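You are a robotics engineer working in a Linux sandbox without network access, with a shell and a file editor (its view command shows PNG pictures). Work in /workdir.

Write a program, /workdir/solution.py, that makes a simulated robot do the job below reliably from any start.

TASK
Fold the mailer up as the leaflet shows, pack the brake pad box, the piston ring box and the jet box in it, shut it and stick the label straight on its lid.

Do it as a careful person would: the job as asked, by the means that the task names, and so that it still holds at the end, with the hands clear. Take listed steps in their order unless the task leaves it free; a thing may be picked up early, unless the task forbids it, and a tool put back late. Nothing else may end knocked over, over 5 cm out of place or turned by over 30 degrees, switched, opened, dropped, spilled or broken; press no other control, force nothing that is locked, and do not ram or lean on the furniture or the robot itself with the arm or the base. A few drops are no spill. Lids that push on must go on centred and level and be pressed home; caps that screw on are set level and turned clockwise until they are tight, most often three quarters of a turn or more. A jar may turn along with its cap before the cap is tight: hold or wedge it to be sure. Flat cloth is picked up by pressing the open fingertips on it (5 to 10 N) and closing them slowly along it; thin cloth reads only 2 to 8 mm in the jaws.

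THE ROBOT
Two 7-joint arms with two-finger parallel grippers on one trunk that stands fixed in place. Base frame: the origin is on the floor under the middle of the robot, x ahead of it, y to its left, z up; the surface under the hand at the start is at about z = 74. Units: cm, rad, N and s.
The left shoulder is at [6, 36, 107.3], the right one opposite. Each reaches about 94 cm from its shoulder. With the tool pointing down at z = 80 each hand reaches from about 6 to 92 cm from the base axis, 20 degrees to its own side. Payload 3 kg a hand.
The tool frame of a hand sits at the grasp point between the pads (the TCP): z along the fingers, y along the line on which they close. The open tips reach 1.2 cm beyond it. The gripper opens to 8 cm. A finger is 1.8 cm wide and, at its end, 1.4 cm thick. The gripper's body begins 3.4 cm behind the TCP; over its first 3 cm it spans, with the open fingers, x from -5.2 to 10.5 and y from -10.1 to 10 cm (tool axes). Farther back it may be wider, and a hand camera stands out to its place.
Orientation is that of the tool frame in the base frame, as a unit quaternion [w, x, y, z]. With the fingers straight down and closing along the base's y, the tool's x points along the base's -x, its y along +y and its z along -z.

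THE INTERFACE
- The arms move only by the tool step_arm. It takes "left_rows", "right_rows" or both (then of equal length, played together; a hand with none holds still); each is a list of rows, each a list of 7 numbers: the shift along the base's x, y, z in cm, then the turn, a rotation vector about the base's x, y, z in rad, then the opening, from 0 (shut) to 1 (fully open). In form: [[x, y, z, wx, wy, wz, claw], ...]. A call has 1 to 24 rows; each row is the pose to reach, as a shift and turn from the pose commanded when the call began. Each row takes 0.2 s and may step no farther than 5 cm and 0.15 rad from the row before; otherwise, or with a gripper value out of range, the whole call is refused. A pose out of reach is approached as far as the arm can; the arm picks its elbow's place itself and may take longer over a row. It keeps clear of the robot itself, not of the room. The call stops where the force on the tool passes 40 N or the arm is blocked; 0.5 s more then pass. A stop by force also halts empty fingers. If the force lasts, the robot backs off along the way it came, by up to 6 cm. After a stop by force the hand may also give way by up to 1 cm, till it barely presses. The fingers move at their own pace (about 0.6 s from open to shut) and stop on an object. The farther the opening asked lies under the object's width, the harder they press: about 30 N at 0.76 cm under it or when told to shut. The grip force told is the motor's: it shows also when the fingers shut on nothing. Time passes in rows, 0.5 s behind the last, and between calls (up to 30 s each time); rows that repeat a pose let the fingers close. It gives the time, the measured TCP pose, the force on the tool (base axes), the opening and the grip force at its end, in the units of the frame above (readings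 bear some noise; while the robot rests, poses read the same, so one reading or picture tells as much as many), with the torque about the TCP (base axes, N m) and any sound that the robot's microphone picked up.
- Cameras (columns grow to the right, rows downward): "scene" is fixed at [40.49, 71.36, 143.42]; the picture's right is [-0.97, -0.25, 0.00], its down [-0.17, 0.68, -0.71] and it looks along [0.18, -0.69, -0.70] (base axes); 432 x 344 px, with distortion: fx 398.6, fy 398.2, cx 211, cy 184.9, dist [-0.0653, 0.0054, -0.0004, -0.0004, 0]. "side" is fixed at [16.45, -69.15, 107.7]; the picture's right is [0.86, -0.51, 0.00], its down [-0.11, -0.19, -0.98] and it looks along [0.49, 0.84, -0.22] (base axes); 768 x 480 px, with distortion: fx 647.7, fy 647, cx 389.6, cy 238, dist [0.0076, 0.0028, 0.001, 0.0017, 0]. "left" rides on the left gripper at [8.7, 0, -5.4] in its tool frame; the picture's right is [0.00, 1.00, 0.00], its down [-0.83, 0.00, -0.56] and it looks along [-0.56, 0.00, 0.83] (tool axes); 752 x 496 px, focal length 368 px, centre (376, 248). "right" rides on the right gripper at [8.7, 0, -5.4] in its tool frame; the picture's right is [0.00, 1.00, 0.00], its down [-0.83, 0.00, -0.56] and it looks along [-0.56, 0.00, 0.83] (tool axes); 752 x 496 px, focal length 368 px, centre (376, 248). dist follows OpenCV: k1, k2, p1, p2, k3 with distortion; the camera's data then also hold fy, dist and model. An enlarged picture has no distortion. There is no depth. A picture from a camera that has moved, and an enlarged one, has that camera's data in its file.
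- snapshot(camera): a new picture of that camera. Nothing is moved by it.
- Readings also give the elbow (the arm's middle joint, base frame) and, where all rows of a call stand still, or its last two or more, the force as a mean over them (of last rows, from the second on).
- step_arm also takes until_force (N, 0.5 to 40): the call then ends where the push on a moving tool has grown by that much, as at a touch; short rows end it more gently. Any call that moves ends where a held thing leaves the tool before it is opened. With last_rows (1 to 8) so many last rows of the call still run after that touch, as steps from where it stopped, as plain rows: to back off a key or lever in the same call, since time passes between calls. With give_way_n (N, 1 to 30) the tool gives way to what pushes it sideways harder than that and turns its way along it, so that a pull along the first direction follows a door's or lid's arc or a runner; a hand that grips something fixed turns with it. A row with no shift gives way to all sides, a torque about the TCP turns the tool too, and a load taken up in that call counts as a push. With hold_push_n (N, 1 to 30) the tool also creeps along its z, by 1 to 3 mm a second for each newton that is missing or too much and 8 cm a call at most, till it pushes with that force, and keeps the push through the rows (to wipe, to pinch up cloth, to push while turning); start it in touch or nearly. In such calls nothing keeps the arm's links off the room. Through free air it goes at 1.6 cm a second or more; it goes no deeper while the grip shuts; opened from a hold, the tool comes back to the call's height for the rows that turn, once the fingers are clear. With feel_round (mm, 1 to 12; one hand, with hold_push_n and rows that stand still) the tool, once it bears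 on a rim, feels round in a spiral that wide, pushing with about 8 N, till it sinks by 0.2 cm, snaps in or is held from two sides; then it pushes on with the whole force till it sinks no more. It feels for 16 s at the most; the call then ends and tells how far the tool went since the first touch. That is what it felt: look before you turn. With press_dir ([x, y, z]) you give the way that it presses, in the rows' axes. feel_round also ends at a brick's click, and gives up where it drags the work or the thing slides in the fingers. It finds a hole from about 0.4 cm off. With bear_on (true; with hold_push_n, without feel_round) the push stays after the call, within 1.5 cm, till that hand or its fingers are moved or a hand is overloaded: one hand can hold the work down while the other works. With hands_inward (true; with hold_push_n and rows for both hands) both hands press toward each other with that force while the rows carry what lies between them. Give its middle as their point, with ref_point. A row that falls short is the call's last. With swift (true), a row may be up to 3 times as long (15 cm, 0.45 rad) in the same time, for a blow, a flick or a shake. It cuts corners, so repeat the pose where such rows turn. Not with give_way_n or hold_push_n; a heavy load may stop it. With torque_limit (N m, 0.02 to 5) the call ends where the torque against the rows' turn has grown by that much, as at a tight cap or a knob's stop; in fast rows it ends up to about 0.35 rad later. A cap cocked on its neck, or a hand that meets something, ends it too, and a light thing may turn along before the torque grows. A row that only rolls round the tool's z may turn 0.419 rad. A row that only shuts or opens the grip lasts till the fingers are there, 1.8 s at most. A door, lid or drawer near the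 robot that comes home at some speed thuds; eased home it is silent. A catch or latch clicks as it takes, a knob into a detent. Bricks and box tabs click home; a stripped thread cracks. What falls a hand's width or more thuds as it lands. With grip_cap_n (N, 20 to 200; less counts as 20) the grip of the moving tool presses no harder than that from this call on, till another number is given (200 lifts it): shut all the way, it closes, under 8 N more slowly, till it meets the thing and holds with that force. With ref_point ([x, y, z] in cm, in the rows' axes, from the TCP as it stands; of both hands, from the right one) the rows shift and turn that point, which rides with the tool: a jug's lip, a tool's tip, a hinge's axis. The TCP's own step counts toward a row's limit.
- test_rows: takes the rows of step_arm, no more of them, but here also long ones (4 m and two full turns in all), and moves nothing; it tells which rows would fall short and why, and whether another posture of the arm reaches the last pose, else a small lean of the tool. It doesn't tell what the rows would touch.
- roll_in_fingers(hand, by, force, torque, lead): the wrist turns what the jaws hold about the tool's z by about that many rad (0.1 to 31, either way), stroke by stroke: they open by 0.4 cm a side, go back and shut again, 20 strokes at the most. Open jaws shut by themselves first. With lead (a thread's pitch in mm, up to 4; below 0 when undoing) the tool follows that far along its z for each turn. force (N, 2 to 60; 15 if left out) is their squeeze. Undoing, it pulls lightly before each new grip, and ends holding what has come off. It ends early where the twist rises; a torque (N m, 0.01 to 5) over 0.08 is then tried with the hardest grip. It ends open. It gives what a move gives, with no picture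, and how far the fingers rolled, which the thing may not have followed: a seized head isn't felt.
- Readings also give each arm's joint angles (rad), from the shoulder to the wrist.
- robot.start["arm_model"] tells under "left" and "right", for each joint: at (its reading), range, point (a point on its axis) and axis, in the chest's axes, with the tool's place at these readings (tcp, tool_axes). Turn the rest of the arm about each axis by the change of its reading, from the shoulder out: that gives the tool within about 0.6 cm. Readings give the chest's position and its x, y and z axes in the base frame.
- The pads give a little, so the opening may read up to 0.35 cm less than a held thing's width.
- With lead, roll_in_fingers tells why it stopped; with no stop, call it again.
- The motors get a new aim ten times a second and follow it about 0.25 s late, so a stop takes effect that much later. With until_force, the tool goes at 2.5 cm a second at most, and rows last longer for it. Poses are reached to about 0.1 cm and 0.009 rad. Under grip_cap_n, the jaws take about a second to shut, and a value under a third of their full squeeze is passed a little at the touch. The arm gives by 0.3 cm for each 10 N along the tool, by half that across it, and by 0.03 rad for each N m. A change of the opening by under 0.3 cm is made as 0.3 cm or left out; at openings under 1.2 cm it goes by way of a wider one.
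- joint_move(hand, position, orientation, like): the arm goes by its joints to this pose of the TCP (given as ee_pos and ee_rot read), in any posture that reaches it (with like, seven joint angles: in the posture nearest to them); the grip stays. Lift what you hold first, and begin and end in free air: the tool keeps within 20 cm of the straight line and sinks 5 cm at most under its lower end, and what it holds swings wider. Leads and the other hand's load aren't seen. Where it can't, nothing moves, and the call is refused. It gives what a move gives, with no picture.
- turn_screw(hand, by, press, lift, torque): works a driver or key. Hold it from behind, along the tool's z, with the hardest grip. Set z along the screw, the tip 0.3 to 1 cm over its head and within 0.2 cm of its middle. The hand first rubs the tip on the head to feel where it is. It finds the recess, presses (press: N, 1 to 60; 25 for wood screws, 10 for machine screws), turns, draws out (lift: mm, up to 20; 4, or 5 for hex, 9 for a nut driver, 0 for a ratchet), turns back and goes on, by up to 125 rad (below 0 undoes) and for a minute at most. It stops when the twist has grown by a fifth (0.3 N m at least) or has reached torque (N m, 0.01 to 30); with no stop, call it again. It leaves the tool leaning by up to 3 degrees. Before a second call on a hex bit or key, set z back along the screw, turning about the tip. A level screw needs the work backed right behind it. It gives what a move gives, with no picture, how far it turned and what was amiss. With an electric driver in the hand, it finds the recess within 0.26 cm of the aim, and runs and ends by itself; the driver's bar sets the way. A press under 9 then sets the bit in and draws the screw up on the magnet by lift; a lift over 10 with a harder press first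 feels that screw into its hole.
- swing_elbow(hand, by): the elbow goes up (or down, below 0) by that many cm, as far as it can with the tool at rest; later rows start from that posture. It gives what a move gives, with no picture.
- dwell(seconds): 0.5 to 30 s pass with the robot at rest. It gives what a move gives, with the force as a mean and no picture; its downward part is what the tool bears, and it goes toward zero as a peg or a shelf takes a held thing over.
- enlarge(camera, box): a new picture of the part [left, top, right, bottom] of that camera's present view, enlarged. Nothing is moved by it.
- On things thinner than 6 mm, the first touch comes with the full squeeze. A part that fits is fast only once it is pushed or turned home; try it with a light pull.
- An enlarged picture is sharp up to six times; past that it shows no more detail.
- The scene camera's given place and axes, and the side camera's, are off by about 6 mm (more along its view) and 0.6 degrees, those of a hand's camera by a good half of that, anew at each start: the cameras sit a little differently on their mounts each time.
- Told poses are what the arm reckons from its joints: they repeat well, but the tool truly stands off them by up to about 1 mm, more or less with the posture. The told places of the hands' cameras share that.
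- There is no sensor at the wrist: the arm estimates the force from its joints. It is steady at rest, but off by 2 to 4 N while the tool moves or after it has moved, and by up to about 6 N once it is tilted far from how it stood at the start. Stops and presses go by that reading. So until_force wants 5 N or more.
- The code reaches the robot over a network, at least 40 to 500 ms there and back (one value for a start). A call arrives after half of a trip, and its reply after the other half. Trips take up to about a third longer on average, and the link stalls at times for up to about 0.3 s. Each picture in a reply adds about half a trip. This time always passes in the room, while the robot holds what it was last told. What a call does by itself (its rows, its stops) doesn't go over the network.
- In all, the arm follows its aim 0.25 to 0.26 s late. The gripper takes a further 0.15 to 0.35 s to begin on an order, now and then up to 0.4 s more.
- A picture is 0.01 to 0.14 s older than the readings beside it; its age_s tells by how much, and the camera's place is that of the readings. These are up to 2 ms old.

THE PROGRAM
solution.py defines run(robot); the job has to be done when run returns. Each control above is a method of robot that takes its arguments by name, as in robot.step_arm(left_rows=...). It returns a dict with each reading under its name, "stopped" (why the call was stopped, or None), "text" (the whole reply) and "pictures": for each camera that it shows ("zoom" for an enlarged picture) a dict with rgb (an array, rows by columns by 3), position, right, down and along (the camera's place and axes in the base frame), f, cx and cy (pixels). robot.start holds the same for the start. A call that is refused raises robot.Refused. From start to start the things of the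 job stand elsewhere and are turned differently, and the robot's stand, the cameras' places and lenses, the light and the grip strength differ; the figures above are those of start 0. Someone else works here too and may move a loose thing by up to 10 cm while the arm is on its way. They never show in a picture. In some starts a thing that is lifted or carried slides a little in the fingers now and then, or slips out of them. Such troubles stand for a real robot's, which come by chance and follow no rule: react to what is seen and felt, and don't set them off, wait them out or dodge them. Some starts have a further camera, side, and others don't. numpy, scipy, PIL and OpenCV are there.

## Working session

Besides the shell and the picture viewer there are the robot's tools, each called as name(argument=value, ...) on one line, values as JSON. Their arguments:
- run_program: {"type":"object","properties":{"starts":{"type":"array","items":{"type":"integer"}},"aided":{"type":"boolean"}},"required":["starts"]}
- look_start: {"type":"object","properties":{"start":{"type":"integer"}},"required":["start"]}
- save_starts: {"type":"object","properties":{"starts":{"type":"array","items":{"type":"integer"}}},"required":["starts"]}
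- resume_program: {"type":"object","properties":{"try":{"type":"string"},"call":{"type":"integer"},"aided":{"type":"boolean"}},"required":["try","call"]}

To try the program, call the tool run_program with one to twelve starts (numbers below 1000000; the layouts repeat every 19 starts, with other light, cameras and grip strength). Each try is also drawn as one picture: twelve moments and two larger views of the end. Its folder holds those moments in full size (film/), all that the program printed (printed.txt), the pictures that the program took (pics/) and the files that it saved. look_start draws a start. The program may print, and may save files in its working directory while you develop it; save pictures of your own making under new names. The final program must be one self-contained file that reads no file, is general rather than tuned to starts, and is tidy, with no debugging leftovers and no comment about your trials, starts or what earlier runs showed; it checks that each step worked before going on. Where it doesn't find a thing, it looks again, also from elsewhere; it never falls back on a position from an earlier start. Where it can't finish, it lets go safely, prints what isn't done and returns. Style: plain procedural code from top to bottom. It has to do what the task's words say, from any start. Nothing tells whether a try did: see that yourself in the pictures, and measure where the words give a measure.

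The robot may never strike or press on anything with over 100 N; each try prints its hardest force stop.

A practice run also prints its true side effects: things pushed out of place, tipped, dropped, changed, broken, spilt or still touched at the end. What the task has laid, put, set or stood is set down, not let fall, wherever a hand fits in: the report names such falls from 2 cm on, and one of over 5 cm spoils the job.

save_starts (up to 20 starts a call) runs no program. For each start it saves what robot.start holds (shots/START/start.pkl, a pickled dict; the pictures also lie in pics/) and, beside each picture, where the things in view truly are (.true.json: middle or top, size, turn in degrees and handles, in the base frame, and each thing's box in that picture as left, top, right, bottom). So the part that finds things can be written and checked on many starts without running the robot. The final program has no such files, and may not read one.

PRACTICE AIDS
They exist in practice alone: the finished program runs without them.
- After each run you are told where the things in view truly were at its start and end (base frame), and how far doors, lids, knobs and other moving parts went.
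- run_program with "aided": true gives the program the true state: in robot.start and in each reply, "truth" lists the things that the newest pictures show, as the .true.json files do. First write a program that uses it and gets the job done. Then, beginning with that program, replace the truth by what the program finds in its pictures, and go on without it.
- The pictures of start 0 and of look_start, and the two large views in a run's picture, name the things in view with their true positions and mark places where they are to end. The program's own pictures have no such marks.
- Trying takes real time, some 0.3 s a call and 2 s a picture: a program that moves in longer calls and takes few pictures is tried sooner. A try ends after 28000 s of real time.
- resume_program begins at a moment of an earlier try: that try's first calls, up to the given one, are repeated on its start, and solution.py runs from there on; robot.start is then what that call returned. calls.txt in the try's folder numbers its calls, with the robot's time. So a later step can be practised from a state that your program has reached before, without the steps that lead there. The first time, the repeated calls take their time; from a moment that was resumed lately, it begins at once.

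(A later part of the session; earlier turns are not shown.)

View /workdir/runs/002_start0/pics/001_zoom.png

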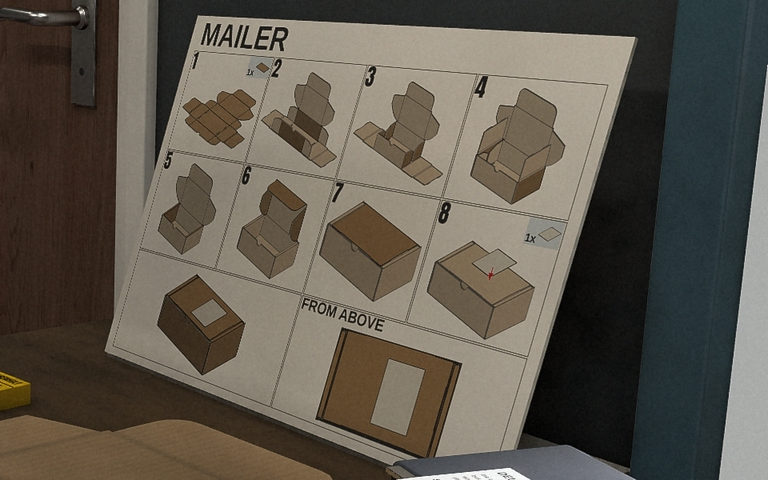

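View /workdir/runs/002_start0/pics/002_zoom.png

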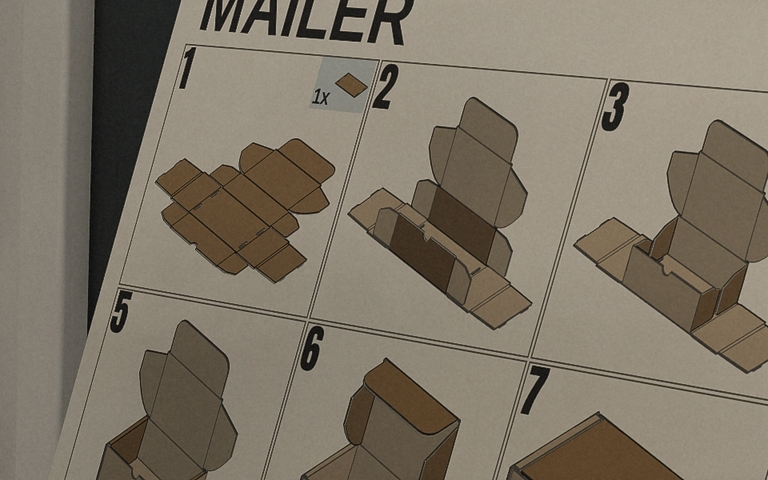

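View /workdir/runs/002_start0/pics/003_zoom.png

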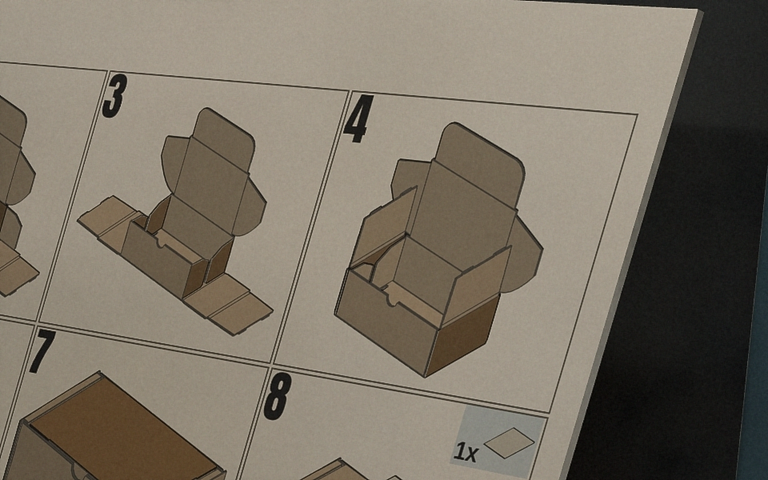

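View /workdir/runs/002_start0/pics/004_zoom.png

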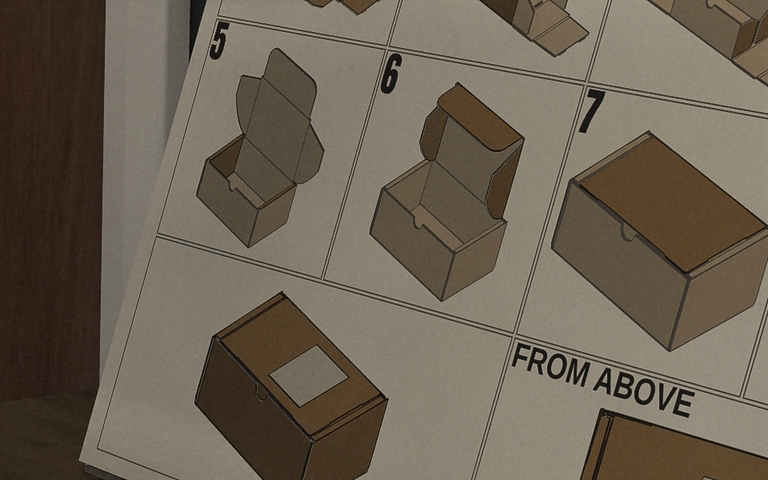

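View /workdir/runs/002_start0/pics/005_zoom.png

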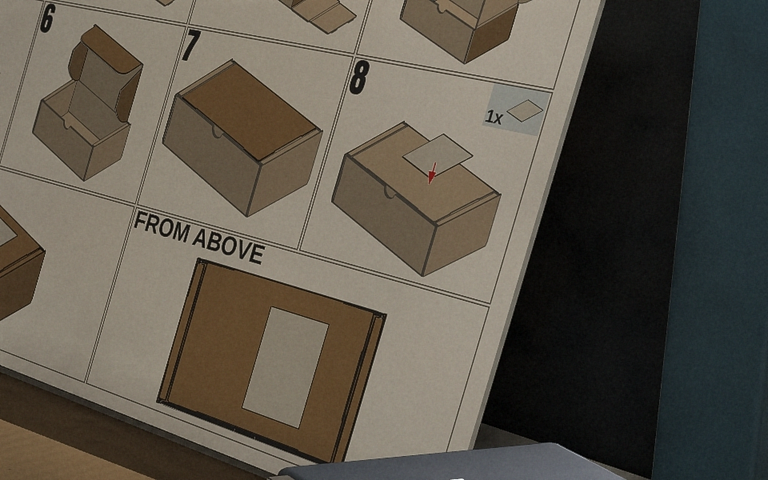

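View /workdir/runs/002_start0/pics/006_zoom.png

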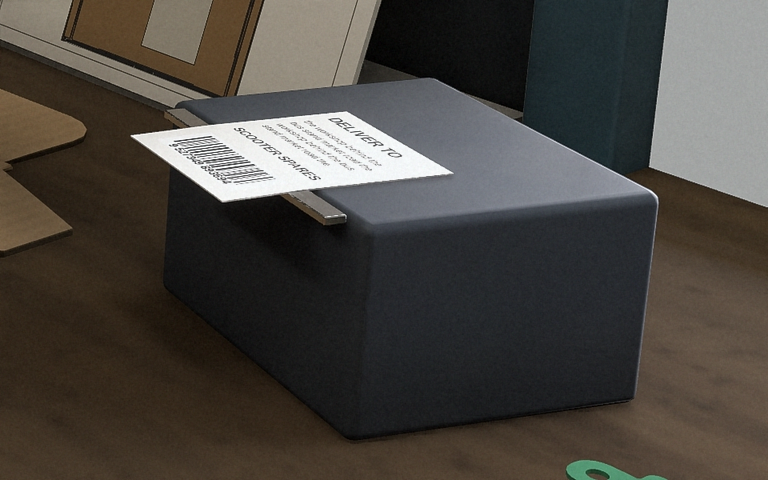

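View /workdir/runs/002_start0/pics/013_right.png

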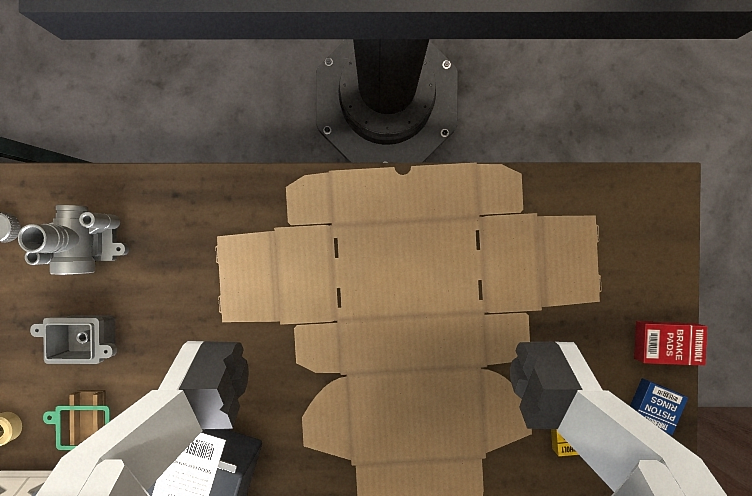

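View /workdir/runs/002_start0/pics/009_zoom.png

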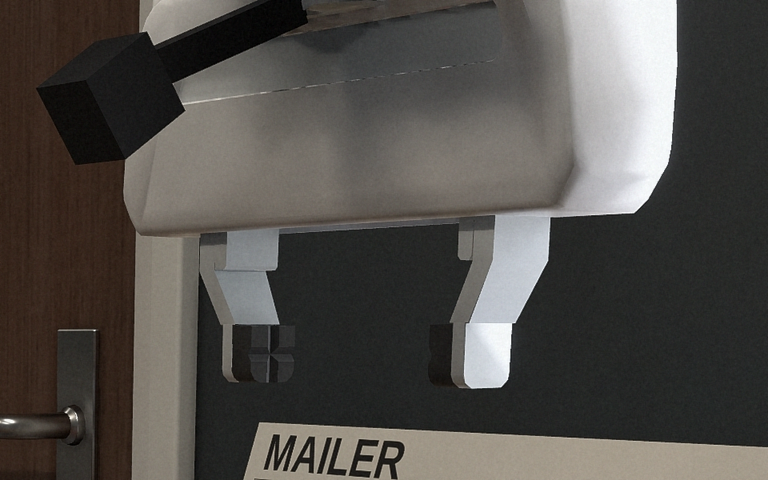

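View /workdir/runs/002_start0/pics/014_zoom.png

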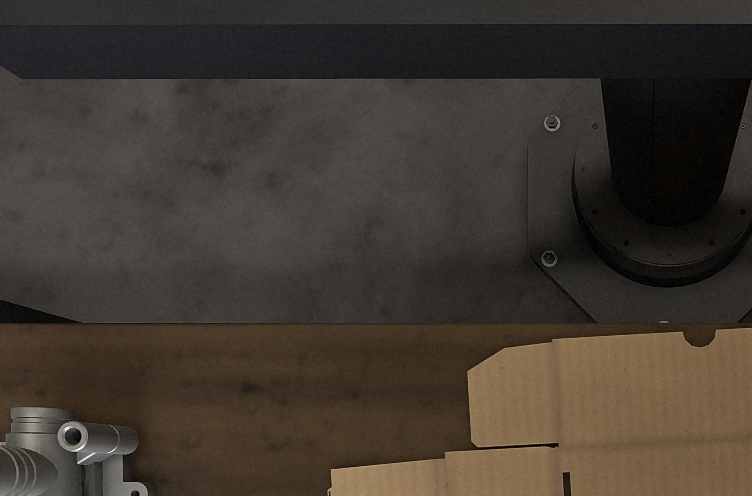

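View /workdir/runs/002_start0/pics/016_zoom.png

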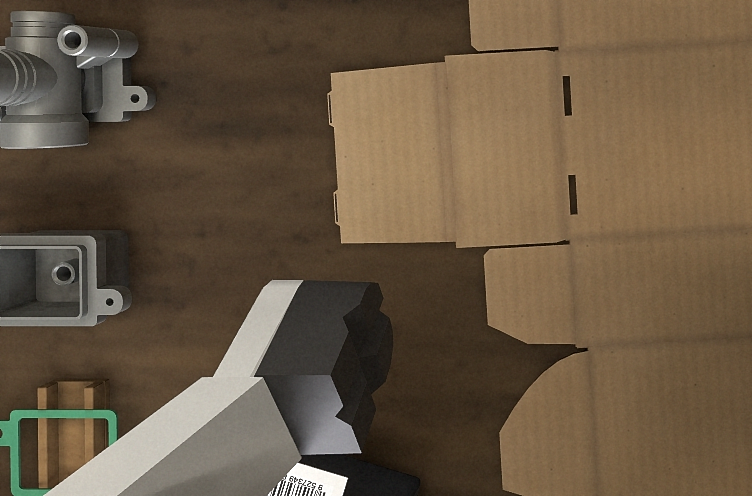

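View /workdir/runs/002_start0/pics/008_zoom.png

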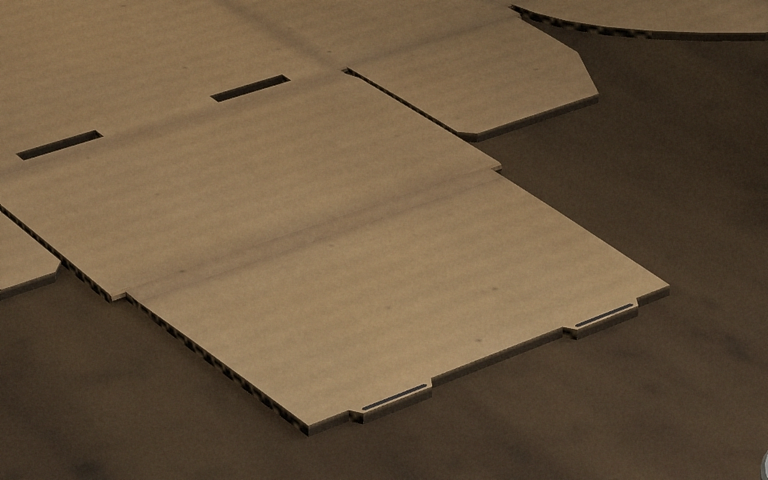

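View /workdir/runs/002_start0/pics/007_zoom.png

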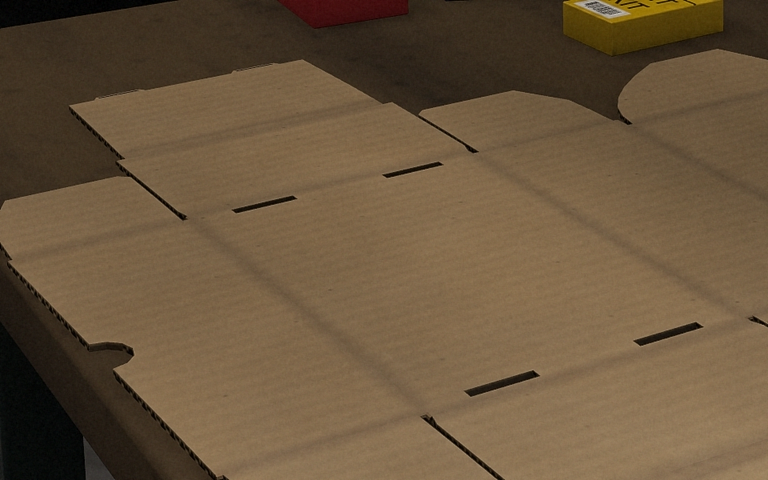

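View /workdir/runs/002_start0/film.png

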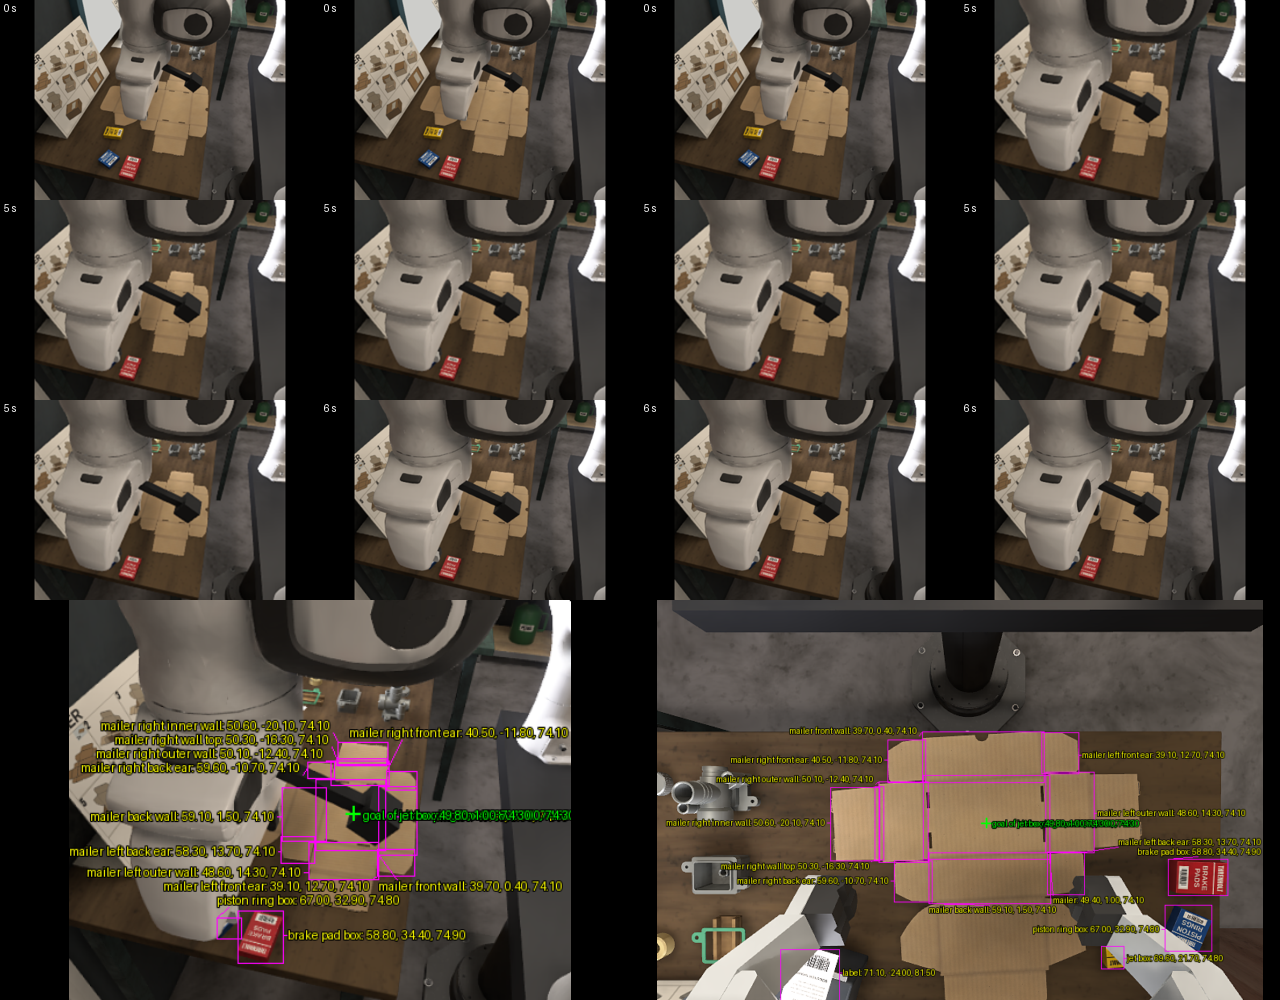

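```bash
cd /workdir; pip list 2>/dev/null | head -40; cat > geo.py <<'E'
import json,pickle,os,numpy as np,collections
acc=collections.defaultdict(lambda: collections.defaultdict(list))
for s in range(19):
    st=pickle.load(open(f'shots/{s}/start.pkl','rb'))
    T={}
    for c in st['pictures']:
        for t in json.load(open(f'shots/{s}/pics/000_{c}.true.json'))['things']:
            T[t['name']]=t
    m=T['mailer']; a=np.radians(m['yaw']+90); c=np.array(m['centre']); c[2]=74
    Rm=np.array([[np.cos(a),-np.sin(a),0],[np.sin(a),np.cos(a),0],[0,0,1]])
    for n,t in T.items():
        if 'moves' in t:
            for k in ['centre','pivot']:
                acc[n][k].append((np.array(t[k])-c)@Rm)
            if 'handles' in t: acc[n]['h'].append((np.array(t['handles'][0])-c)@Rm)
            acc[n]['so'].append(t['shut_open'])
        elif n=='mailer leaflet' or not n.startswith('mailer') and n not in ('label','label feeder','jet box','piston ring box','brake pad box'): print(s,t)
for n in sorted(acc):
    print(n,len(acc[n]['so']),{k:np.round(np.mean(v,0),2).tolist() for k,v in acc[n].items()})
E
python3 geo.py
cat > ortho.py <<'E'
import json,numpy as np,cv2,sys
def load(p):
    d=json.load(open(p+'.json')); d={k:(np.array(v) if isinstance(v,list) else v) for k,v in d.items()}; d['rgb']=cv2.imread(p+'.png'); return d
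def proj(c,P):
    d=P-c['position']; z=d@c['along']
    return np.stack([c['cx']+c['f']*(d@c['right'])/z,c['cy']+c['f']*(d@c['down'])/z],-1)
def ortho(c,ctr,yaw,xr,yr,z,s):
    X,Y=np.meshgrid(np.arange(xr[0],xr[1],1/s),np.arange(yr[0],yr[1],1/s),indexing='ij')
    P=np.stack([ctr[0]+X*np.cos(yaw)-Y*np.sin(yaw),ctr[1]+X*np.sin(yaw)+Y*np.cos(yaw),X*0+z],-1)
    u=proj(c,P).astype(np.float32)-0.5
    return cv2.remap(c['rgb'],u[...,0],u[...,1],cv2.INTER_LINEAR)
E
python3 -c "
from ortho import *
c=load('runs/002_start0/pics/013_right')
o=ortho(c,[49.4,1.0],np.radians(3.3),(-16,34),(-28,28),74.3,20)
cv2.imwrite('v/o.png',o)
"
```

```text
1 {'name': 'washed float bowl', 'centre': [58.0, -55.5, 75.8], 'size': [10.0, 5.6, 3.6], 'yaw': -90.0, 'tilt': 0, 'foot_top_z': [74.0, 77.6], 'box': [487, 209, 525, 237]}
4 {'name': 'green bowl gasket', 'centre': [64.5, -40.5, 75.6], 'size': [10.0, 5.6, 0.2], 'yaw': -90.0, 'tilt': 0, 'foot_top_z': [75.5, 75.6], 'box': [412, 210, 444, 220]}
9 {'name': 'mailer leaflet', 'centre': [82.4, 7.5, 88.5], 'size': [42.0, 13.6, 29.0], 'yaw': -91.0, 'tilt': 0, 'foot_top_z': [74.0, 103.0], 'box': [229, 68, 431, 269]}
mailer back wall 14 {'centre': [9.71, 0.01, 0.1], 'pivot': [6.14, 0.01, 0.1], 'so': [90.0, 0.0]}
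mailer front wall 1 {'centre': [-9.68, -0.01, 0.1], 'pivot': [-6.1, -0.01, 0.1], 'so': [90.0, 0.0]}
mailer left back ear 8 {'centre': [9.57, 12.28, 0.11], 'pivot': [9.79, 9.49, 0.11], 'h': [9.18, 14.46, 0.11], 'so': [90.0, 0.0]}
mailer left front ear 4 {'centre': [-9.58, 12.28, 0.1], 'pivot': [-9.79, 9.51, 0.1], 'h': [-9.17, 14.43, 0.1], 'so': [90.0, 0.0]}
mailer left inner wall 17 {'centre': [-0.03, 21.11, 0.11], 'pivot': [-0.03, 17.62, 0.11], 'h': [-0.03, 23.85, 0.11], 'so': [90.0, 0.0]}
mailer left lid wing 4 {'centre': [19.31, 11.35, 0.12], 'pivot': [19.09, 8.65, 0.12], 'h': [20.51, 14.08, 0.12], 'so': [90.0, 0.0]}
mailer left outer wall 7 {'centre': [0.02, 13.41, 0.1], 'pivot': [-0.0, 9.86, 0.1], 'so': [90.0, 0.0]}
mailer left wall top 12 {'centre': [-0.02, 17.29, 0.1], 'pivot': [-0.02, 16.93, 0.1], 'so': [90.0, 0.0]}
mailer lid 11 {'centre': [19.24, 0.01, 0.1], 'pivot': [13.24, 0.01, 0.1], 'so': [90.0, 0.0]}
mailer right back ear 19 {'centre': [9.58, -12.24, 0.11], 'pivot': [9.79, -9.47, 0.11], 'h': [9.2, -14.43, 0.11], 'so': [90.0, 0.0]}
mailer right front ear 6 {'centre': [-9.53, -12.29, 0.1], 'pivot': [-9.75, -9.51, 0.1], 'h': [-9.14, -14.46, 0.1], 'so': [90.0, 0.0]}
mailer right inner wall 15 {'centre': [0.04, -21.11, 0.1], 'pivot': [0.02, -17.6, 0.11], 'h': [0.04, -23.85, 0.1], 'so': [90.0, 0.0]}
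mailer right lid wing 17 {'centre': [19.28, -11.36, 0.1], 'pivot': [19.08, -8.69, 0.1], 'h': [20.48, -14.09, 0.1], 'so': [90.0, 0.0]}
mailer right outer wall 15 {'centre': [0.02, -13.4, 0.1], 'pivot': [0.0, -9.83, 0.1], 'so': [90.0, 0.0]}
mailer right wall top 15 {'centre': [0.03, -17.28, 0.11], 'pivot': [0.03, -16.91, 0.11], 'so': [90.0, 0.0]}
mailer tuck flap 4 {'centre': [28.44, 0.01, 0.1], 'pivot': [25.23, 0.04, 0.1], 'h': [30.86, 0.02, 0.1], 'so': [90.0, 0.0]}
```

View /workdir/v/o.png

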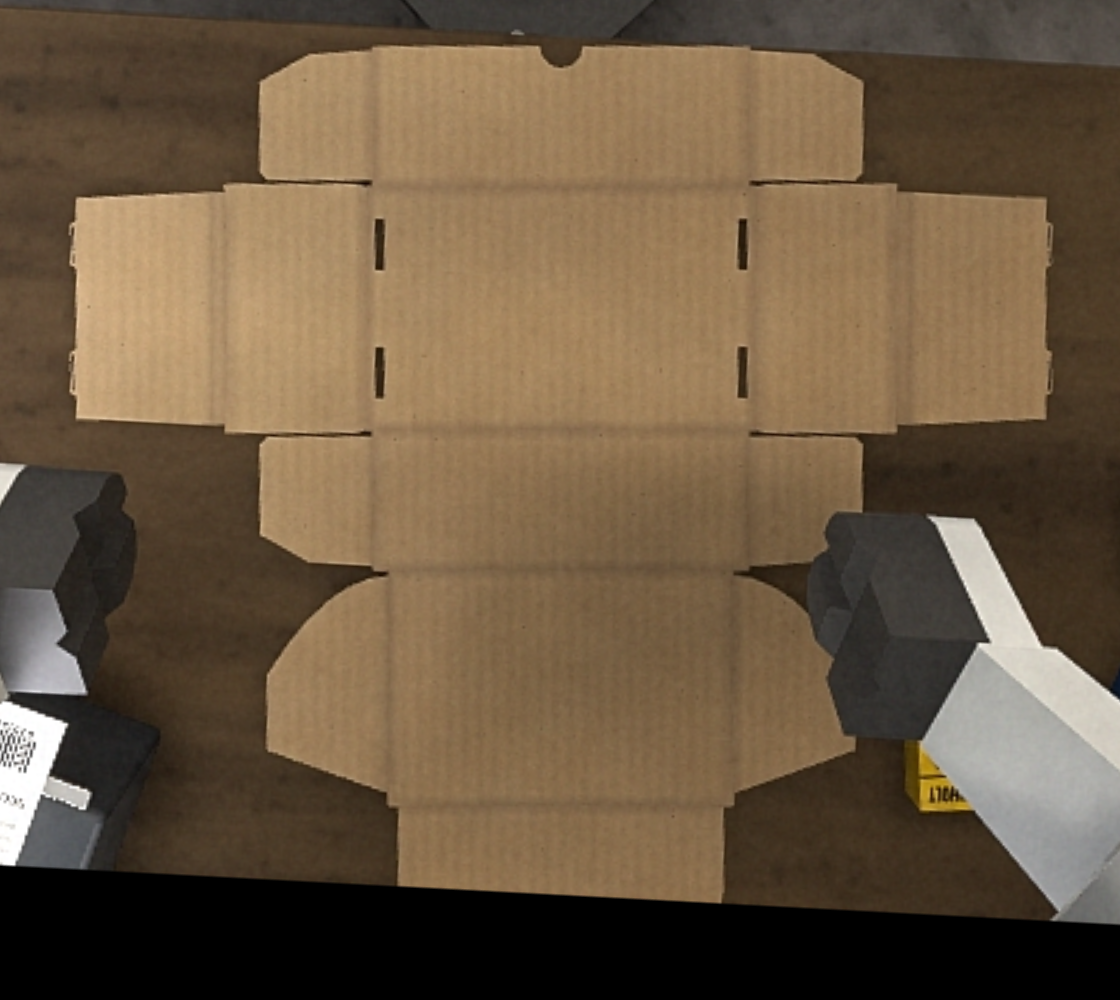

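```bash
cd /workdir; cat > lib0.py <<'E'
import numpy as np, json, cv2
from scipy.spatial.transform import Rotation as Rot
np.set_printoptions(precision=2,suppress=True,linewidth=170)
A=lambda *a: np.array(a,float)
rad=np.radians
def unit(v): v=np.array(v,float); return v/np.linalg.norm(v)
def rotm(axis,deg): return Rot.from_rotvec(unit(axis)*rad(deg)).as_matrix()
def T(p=(0,0,0),R=np.eye(3)):
    M=np.eye(4); M[:3,:3]=R; M[:3,3]=p; return M
def tool(p,z,x):
    z=unit(z); x=np.array(x,float); x=unit(x-z*(x@z)); return T(p,np.stack([x,np.cross(z,x),z],1))
def about(p,axis,deg):
    R=rotm(axis,deg); p=np.array(p,float); return T(p-R@p,R)
def inv(M): return T(-M[:3,:3].T@M[:3,3],M[:3,:3].T)
def pt(M,p): return np.asarray(p,float)@M[:3,:3].T+M[:3,3]
S={}
def meas(h):
    q=S['st'][h+'_ee_rot']; return T(S['st'][h+'_ee_pos'],Rot.from_quat([q[1],q[2],q[3],q[0]]).as_matrix())
def init(robot):
    S['r']=robot; st=robot.start
    if 'left_ee_pos' not in st: st=robot.dwell(seconds=0.5)
    S['st']=st; S['n']=0
    for h in ('left','right'):
        S[h]=meas(h); S[h+'c']=min(1,st[h+'_opening']/8)
def force(h): return np.array(S['st'][h+'_contact_force'])
def between(a,b,t):
    w=Rot.from_matrix(b[:3,:3]@a[:3,:3].T).as_rotvec()
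    return T(a[:3,3]+(b[:3,3]-a[:3,3])*t,Rot.from_rotvec(w*t).as_matrix()@a[:3,:3])
def gap(a,b): return np.linalg.norm(a[:3,3]-b[:3,3]),Rot.from_matrix(b[:3,:3]@a[:3,:3].T).magnitude()
def move(left=None,right=None,step=4.0,turn=0.13,quiet=False,**kw):
    """left/right: pose, or list of poses or (pose, claw)."""
    way={}
    for h,w in (('left',left),('right',right)):
        if w is None: continue
        if not isinstance(w,list): w=[w]
        c=S[h+'c']; L=[(S[h],c)]
        for x in w:
            if isinstance(x,tuple): c=x[1]; x=x[0]
            L.append((L[-1][0] if x is None else x,c))
        way[h]=L
    n=max(len(L) for L in way.values())
    for L in way.values(): L+= [L[-1]]*(n-len(L))
    rows={h:[] for h in way}
    for i in range(1,n):
        k=max(1,*[int(np.ceil(max(g[0]/step,g[1]/turn)-1e-6)) for g in (gap(L[i-1][0],L[i][0]) for L in way.values())])
        for h,L in way.items():
            rows[h]+=[(between(L[i-1][0],L[i][0],(j+1)/k),L[i][1]) for j in range(k)]
    N=len(next(iter(rows.values()))); i=0
    while i<N:
        j=min(N,i+24)
        for h in rows:
            for q in range(i,j):
                if gap(S[h],rows[h][q][0])[1]>2.0: j=q; break
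        args={h+'_rows':[[*map(float,M[:3,3]-S[h][:3,3]),*map(float,Rot.from_matrix(M[:3,:3]@S[h][:3,:3].T).as_rotvec()),float(c)] for M,c in rows[h][i:j]] for h in rows}
        st=S['st']=S['r'].step_arm(**args,**kw); S['n']+=1
        for h in rows:
            S[h],S[h+'c']=rows[h][j-1]
            g=gap(S[h],meas(h))
            if st['stopped'] or 'hold_push_n' in kw or g[0]>1.0 or g[1]>0.1:
                if not st['stopped'] and 'hold_push_n' not in kw: print('  !! off',h,np.array(g), st['text'].split('chest axes')[-1][-300:])
                S[h]=meas(h)
        if st['stopped']:
            if not quiet: print('  stopped:',st['stopped'])
            return False
        i=j
    return True
def grip(h,c,n=3,**kw): return move(**{h:[(None,c)]*n},**kw)
def truth():
    return {t['name']:t for t in S['truth']}
def angles(tr):
    out={}
    for t in tr:
        if 'now' in t: out[''.join(w[0] for w in t['name'].split()[1:]) if t['name']!='mailer lid' else 'lid']=t['now']
        if t['name']=='mailer': out['M']=t['centre']+[t['yaw'],t['tilt']]
    return out
def project(c,P):
    d=np.asarray(P)-c['position']; z=d@c['along']
    return np.stack([c['cx']+c['f']*(d@c['right'])/z,c['cy']+c['f']*(d@c['down'])/z],-1)
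def show(tag,cam='side',at=None,r=22):
    c=S['cams'][cam] if cam in S['cams'] else None
    if c is None: o=S['r'].snapshot(camera=cam); im=o['pictures'][cam]['rgb']
    else:
        at=pt(S['M'],(0,0,7) if at is None else at); u=project(c,at); s=r*c['f']/((at-c['position'])@c['along'])
        H,W=c['size']; b=[max(0,u[0]-s),max(0,u[1]-s*.64),min(W,u[0]+s),min(H,u[1]+s*.64)]
        o=S['r'].enlarge(camera=cam,box=[int(x) for x in b]); im=o['pictures']['zoom']['rgb']
    S['n']+=1; S['truth']=o.get('truth',[])
    Mi=inv(S['M'])
    print(f"[{S['n']}] {tag}:",' '.join(f'{k}={v}' for k,v in sorted(angles(S['truth']).items())))
    print('      L',(Mi@meas('left'))[:3,3],force('left'),S['st']['left_opening'],' R',(Mi@meas('right'))[:3,3],force('right'),S['st']['right_opening'])
    im=np.ascontiguousarray(im[:,:,::-1]); im=cv2.resize(im,(512,320),interpolation=cv2.INTER_AREA)
    cv2.putText(im,f"{S['n']} {tag}",(4,16),0,0.55,(0,255,255),1,cv2.LINE_AA)
    S.setdefault('ims',[]).append(im)
    I=S['ims'][(len(S['ims'])-1)//9*9:]; I=I+[I[0]*0]*(-len(I)%3)
    cv2.imwrite(f"m{(len(S['ims'])-1)//9}.jpg",np.vstack([np.hstack(I[i:i+3]) for i in range(0,len(I),3)]))
    return o
def setup0(robot):
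    init(robot)
    S['M']=T((49.4,1.0,74),rotm((0,0,1),3.3))
    S['cams']={'side':dict(position=A(16.45,-69.15,107.7),right=A(0.8628,-0.5056,0),down=A(-0.1113,-0.1899,-0.9755),along=A(0.4932,0.8416,-0.2202),f=647.7,cx=389.6,cy=238,size=(480,768)),
     'scene':dict(position=A(40.49,71.36,143.42),right=A(-0.9692,-0.2462,0),down=A(-0.1729,0.6808,-0.7118),along=A(0.1752,-0.6899,-0.7024),f=398.6,cx=211,cy=184.9,size=(344,432))}
E
cat > e1.py <<'E'
def run(robot):
    setup0(robot); M=S['M']; D=(0,0,-1)
    # pictures of the hand
    move(left=(M@tool((0,20,25),D,(-1,0,0)),0),right=(tool((38,-33,96),D,(-.49,-.85,0)),1))
    robot.enlarge(camera='side',box=[200,0,600,300])
    move(right=tool((38,-33,96),D,(-.85,.49,0)))
    robot.enlarge(camera='side',box=[200,0,600,300])
    move(left=M@tool((0,6,8),D,(0,1,0)),right=M@tool((0,-22,10),D,(-1,0,0)))
    move(left=M@tool((0,6,2.0),D,(0,1,0)))
    move(left=M@tool((0,6,0.5),D,(0,1,0)),step=0.1,until_force=5)
    print(S['st']['text'])
    show('touch')
    grip('left',0,5,hold_push_n=8,bear_on=True)
    print(S['st']['text'])
    show('bear')
    # right pad at the edge; finger tip inner edge is the reference
    def fin(v,w,tilt):
        return M@T((0,v,w))@about((0,0,0),(1,0,0),tilt)@tool((0,4,1.2),D,(-1,0,0))
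    move(right=fin(-25.5,1.0,4))
    move(right=fin(-25.5,-0.5,4),step=0.1,until_force=5)
    z=(inv(M)@meas('right')@T((0,-4,1.2)))[:3,3]; print('tip',z)
    show('table',at=(0,-24,2),r=8)
    z0=z[2]+0.12
    S['right']=meas('right')
    move(right=fin(-25.5,z0,4))
    show('up',at=(0,-24,2),r=8)
    for v in (-24.4,-24.2,-24.0):
        move(right=fin(v,z0,4),step=0.2)
        show(f'push{v}',at=(0,-24,2),r=8)
    for v,w in ((-23.9,0.5),(-23.6,1.5),(-22.8,3.0)):
        move(right=fin(v,w,4),step=0.2)
        show(f'lift{v}',at=(0,-20,2),r=12)
E
cat lib0.py e1.py > solution.py
```

```text
(no output)
```

run_program(starts=[0], aided=true)

```text
start 0: the program ran to its end; ended at 30 s after 27 calls; force stops 1, the hardest at 40 N; side effects: none; picture: runs/003_start0/film.png
truly, at the start (base frame, cm): mailer middle [49.4, 1.0, 74.1], turned -87.0 degrees; brake pad box middle [58.8, 34.4, 74.9], turned -2.0 degrees; mailer inside top [49.8, 1.0, 74.3], turned -87.0 degrees; piston ring box middle [67.0, 32.9, 74.8], turned -112.0 degrees; jet box middle [69.6, 21.7, 74.8], turned -85.0 degrees; label middle [71.1, -24.0, 81.5], turned -107.0 degrees; label feeder middle [75.0, -25.2, 77.7], turned -107.0 degrees; mailer right back ear middle [59.6, -10.7, 74.1], turned to 0.0 degrees (shut 90.0, open 0.0); mailer right lid wing middle [69.3, -9.3, 74.1], turned to 0.0 degrees (shut 90.0, open 0.0); mailer right wall top middle [50.3, -16.3, 74.1], turned to 0.0 degrees (shut 90.0, open 0.0); mailer right outer wall middle [50.1, -12.4, 74.1], turned to 0.0 degrees (shut 90.0, open 0.0); mailer right inner wall middle [50.6, -20.1, 74.1], turned to 0.0 degrees (shut 90.0, open 0.0); mailer left inner wall middle [48.2, 22.0, 74.1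], turned to 0.0 degrees (shut 90.0, open 0.0); mailer back wall middle [59.1, 1.5, 74.1], turned to -0.0 degrees (shut 90.0, open 0.0); mailer left wall top middle [48.4, 18.2, 74.1], turned to 0.0 degrees (shut 90.0, open 0.0); mailer lid middle [68.6, 2.0, 74.1], turned to -0.0 degrees (shut 90.0, open 0.0)
truly, at the end (base frame, cm): mailer middle [49.4, 1.5, 74.2], turned -87.0 degrees; brake pad box middle [58.8, 34.4, 74.9], turned -2.0 degrees; mailer inside top [49.8, 1.5, 74.3], turned -87.0 degrees; piston ring box middle [67.0, 32.9, 74.8], turned -112.0 degrees; jet box middle [69.6, 21.7, 74.8], turned -85.0 degrees; label middle [71.1, -24.0, 81.5], turned -107.0 degrees; mailer right inner wall middle [50.4, -19.6, 74.2], turned to 0.0 degrees (shut 90.0, open 0.0); mailer right wall top middle [50.2, -15.8, 74.2], turned to 0.0 degrees (shut 90.0, open 0.0); mailer right outer wall middle [50.0, -11.9, 74.2], turned to -0.0 degrees (shut 90.0, open 0.0); mailer left outer wall middle [48.7, 14.9, 74.2], turned to 0.0 degrees (shut 90.0, open 0.0); mailer front wall middle [39.7, 1.1, 74.2], turned to 0.0 degrees (shut 90.0, open 0.0); mailer back wall middle [59.1, 2.0, 74.2], turned to -0.0 degrees (shut 90.0, open 0.0); mailer left front ear middle [39.2, 13.3, 74.2], turned to 0.0 degrees (shut 90.0, open 0.0); mailer left back ear middle [58.4, 14.2, 74.2], turned to 0.0 degrees (shut 90.0, open 0.0); mailer left wall top middle [48.6, 18.8, 74.2], turned to 0.0 degrees (shut 90.0, open 0.0); mailer right back ear middle [59.5, -10.3, 74.2], turned to 0.0 degrees (shut 90.0, open 0.0)
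truly, parts that move: mailer right back ear turns from 90 (shut) to 0 (open) degrees: 0 at the start, 0 to 0 on the way, 0 at the end; mailer right lid wing turns from 90 (shut) to 0 (open) degrees: 0 at the start, 0 to 0 on the way, 0 at the end; mailer right wall top turns from 90 (shut) to 0 (open) degrees: 0 at the start, 0 to 0 on the way, 0 at the end; mailer right outer wall turns from 90 (shut) to 0 (open) degrees: 0 at the start, 0 to 0 on the way, -0 at the end; mailer right inner wall turns from 90 (shut) to 0 (open) degrees: 0 at the start, 0 to 0 on the way, 0 at the end; mailer left inner wall turns from 90 (shut) to 0 (open) degrees: 0 at the start, 0 to 0 on the way, -0 at the end; mailer back wall turns from 90 (shut) to 0 (open) degrees: -0 at the start, -0 to -0 on the way, -0 at the end; mailer left wall top turns from 90 (shut) to 0 (open) degrees: 0 at the start, 0 to 0 on the way, 0 at the end
w a turn about the tool's z of: [3.491, -3.665]
chest position: [-0.01, 0.0, 107.31]
chest axes: [[1.0, 0.0, 0.0002], [0.0, 1.0, 0.0], [-0.0002, 0.0, 1.0]]
[8] bear: M=[49.4, 1.0, 74.1, -87.0, 0] bw=-0.0 fw=0.0 lbe=0.0 lfe=0.0 liw=-0.0 low=0.0 lwt=-0.0 riw=-0.0 row=-0.0 rwt=-0.0
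      L [0.04 6.03 1.51] [-2.6  1.2  7.8] 0.0  R [ -0.01 -22.03  10.01] [1.8 0.  0.7] 7.99
  stopped: stopped in row 11 (right hand): the force on the tool changed by as much as was asked; the commanded pose now lies on the row's line, as far along as the tool got
tip [ -0.04 -25.53   0.1 ]
[11] table: M=[49.4, 0.9, 74.1, -87.0, 0] bw=-0.0 fw=0.0 lbe=0.0 lfe=0.0 low=0.0 lwt=-0.0 rfe=0.0 riw=-0.0 row=0.0 rwt=-0.0
      L [0.06 6.01 1.51] [-1.9  0.5  7.6] 0.0  R [ -0.03 -21.61   1.55] [ 1.2 -0.6  2.4] 7.99
[13] up: M=[49.4, 0.9, 74.1, -87.0, 0] bw=-0.0 fw=0.0 lbe=0.0 lfe=0.0 low=0.0 lwt=-0.0 rbe=0.0 riw=-0.0 row=0.0 rwt=-0.0
      L [0.06 6.01 1.51] [-1.3  0.   7.1] 0.0  R [ -0.   -21.57   1.71] [ 1.3 -0.6  0.2] 7.99
[15] push-24.4: M=[49.4, 0.9, 74.1, -87.0, 0] bw=-0.0 fw=0.0 lbe=0.0 lfe=0.0 low=0.0 lwt=-0.0 rbe=0.0 riw=-0.0 row=-0.0 rwt=-0.0
      L [0.06 6.01 1.51] [-1.9  0.5  7.8] 0.0  R [  0.   -20.59   1.68] [ 1.3 -4.1  1. ] 7.99
[17] push-24.2: M=[49.4, 1.1, 74.1, -87.0, 0] bw=-0.0 fw=0.0 lbe=0.0 lfe=0.0 low=0.0 lwt=-0.0 rbe=0.0 riw=0.0 row=0.0 rwt=0.0
      L [0.07 6.07 1.51] [-1.8  2.2  8.3] 0.0  R [  0.02 -20.49   1.66] [ 2.1 -6.4  0.4] 7.99
  stopped: stopped in row 1 (left hand): the force on the tool passed its limit at 40 N (the readings are from after the stop); the commanded pose is now the measured one
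[19] push-24.0: M=[49.4, 1.5, 74.2, -87.0, 0] bw=-0.0 fw=0.0 lbe=0.0 lfe=0.0 low=0.0 lwt=0.0 rbe=0.0 riw=0.0 row=-0.0 rwt=0.0
      L [-0.    6.08  1.53] [ 0.7 -0.1 -0.2] 1.01  R [  0.08 -20.25   1.7 ] [1.  1.1 1.7] 7.99
[21] lift-23.9: M=[49.4, 1.5, 74.2, -87.0, 0] bw=-0.0 fw=0.0 lbe=0.0 lfe=0.0 low=0.0 lwt=0.0 rbe=0.0 riw=0.0 row=-0.0 rwt=0.0
      L [0.01 6.08 1.55] [ 0.7 -0.1 -0.5] 0.0  R [  0.03 -19.98   1.95] [ 1.6 -0.9  0.8] 7.99
[23] lift-23.6: M=[49.4, 1.5, 74.2, -87.0, 0] bw=-0.0 fw=0.0 lbe=0.0 lfe=0.0 low=0.0 lwt=0.0 rbe=0.0 riw=0.0 row=-0.0 rwt=0.0
      L [0.01 6.08 1.55] [ 0.8 -0.2 -0.5] 0.0  R [  0.01 -19.79   2.97] [ 0.9 -0.5  0.5] 7.99
[25] lift-22.8: M=[49.4, 1.5, 74.2, -87.0, 0] bw=-0.0 fw=0.0 lbe=0.0 lfe=0.0 low=0.0 lwt=0.0 rbe=0.0 riw=0.0 row=-0.0 rwt=0.0
      L [0.01 6.07 1.55] [ 0.6 -0.3 -0.5] 0.0  R [  0.06 -18.93   4.46] [ 1.6 -0.1  0.2] 7.99
```

```bash
cd /workdir; ls runs/003_start0; cat runs/003_start0/calls.txt | tail -22; head -30 runs/003_start0/printed.txt | cut -c1-250; cd runs/003_start0; python3 -c "
import cv2,numpy as np,glob
f=sorted(glob.glob('pics/*zoom.png'))[:2]
cv2.imwrite('/workdir/v/h.png',np.hstack([cv2.imread(x) for x in f]))"
```

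```text
calls.txt
film
film.png
m0.jpg
m1.jpg
pics
printed.txt
solution.py
6 11.2 s step_arm
7 13.2 s step_arm
8 13.3 s enlarge
9 15.0 s step_arm
10 15.0 s enlarge
11 16.1 s step_arm
12 18.8 s step_arm
13 18.9 s enlarge
14 19.8 s step_arm
15 19.9 s enlarge
16 21.7 s step_arm
17 21.8 s enlarge
18 22.7 s step_arm
19 22.7 s enlarge
20 23.9 s step_arm
21 23.9 s enlarge
22 25.0 s step_arm
23 25.0 s enlarge
24 26.9 s step_arm
25 26.9 s enlarge
26 29.4 s step_arm
27 29.5 s enlarge
  stopped: stopped in row 8 (left hand): the force on the tool changed by as much as was asked; the commanded pose now lies on the row's line, as far along as the tool got
clock: 13.2
left_ee_pos: [49.07, 7.02, 75.52]
left_ee_rot: [0.0, 0.687, 0.727, -0.001]
left_contact_force: [-0.2, -0.5, -0.1]
left_wrist_torque: [0.06, -0.18, 0.17]
left_opening: 0.0
left_finger_force: 22.8
left_joint angles: [0.316, 0.559, 0.227, 2.274, -0.356, 0.34, -0.667]
left_elbow: [27.78, 26.9, 129.79]
right_ee_pos: [50.67, -20.98, 84.0]
right_ee_rot: [0.0, -0.028, 1.0, -0.003]
right_contact_force: [1.8, -0.1, 0.6]
right_wrist_torque: [-0.01, 0.18, -0.04]
right_opening: 7.99
right_finger_force: 0.0
right_joint angles: [0.021, 0.234, 0.281, 2.492, -0.164, 0.431, 0.387]
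right_elbow: [21.0, -33.4, 136.18]
left joints allow a turn about the tool's z of: [3.491, -3.665]
chest position: [0.01, 0.0, 107.31]
chest axes: [[1.0, 0.0, 0.0], [0.0, 1.0, 0.0], [0.0, 0.0, 1.0]]
stopped in row 8 (left hand): the force on the tool changed by as much as was asked; the commanded pose now lies on the row's line, as far along as the tool got
[6] touch: M=[49.4, 1.0, 74.2, -87.0, 0] bw=-0.0 fw=0.0 lbe=0.0 lfe=0.0 liw=-0.0 low=0.0 lwt=-0.0 riw=-0.0 row=0.0 rwt=-0.0
      L [0.02 6.03 1.52] [-0.2 -0.5 -0.1] 0.0  R [  0.   -22.02  10.  ] [ 1.8 -0.1  0.6] 7.99
clock: 15.0
left_ee_pos: [49.09, 7.02, 75.51]
left_ee_rot: [0.001, 0.687, 0.727, -0.001]
left_contact_force: [-2.6, 1.2, 7.8]
left_mean force: [-2.63, 1.22, 7.89]
left_still pressing with: 8
```

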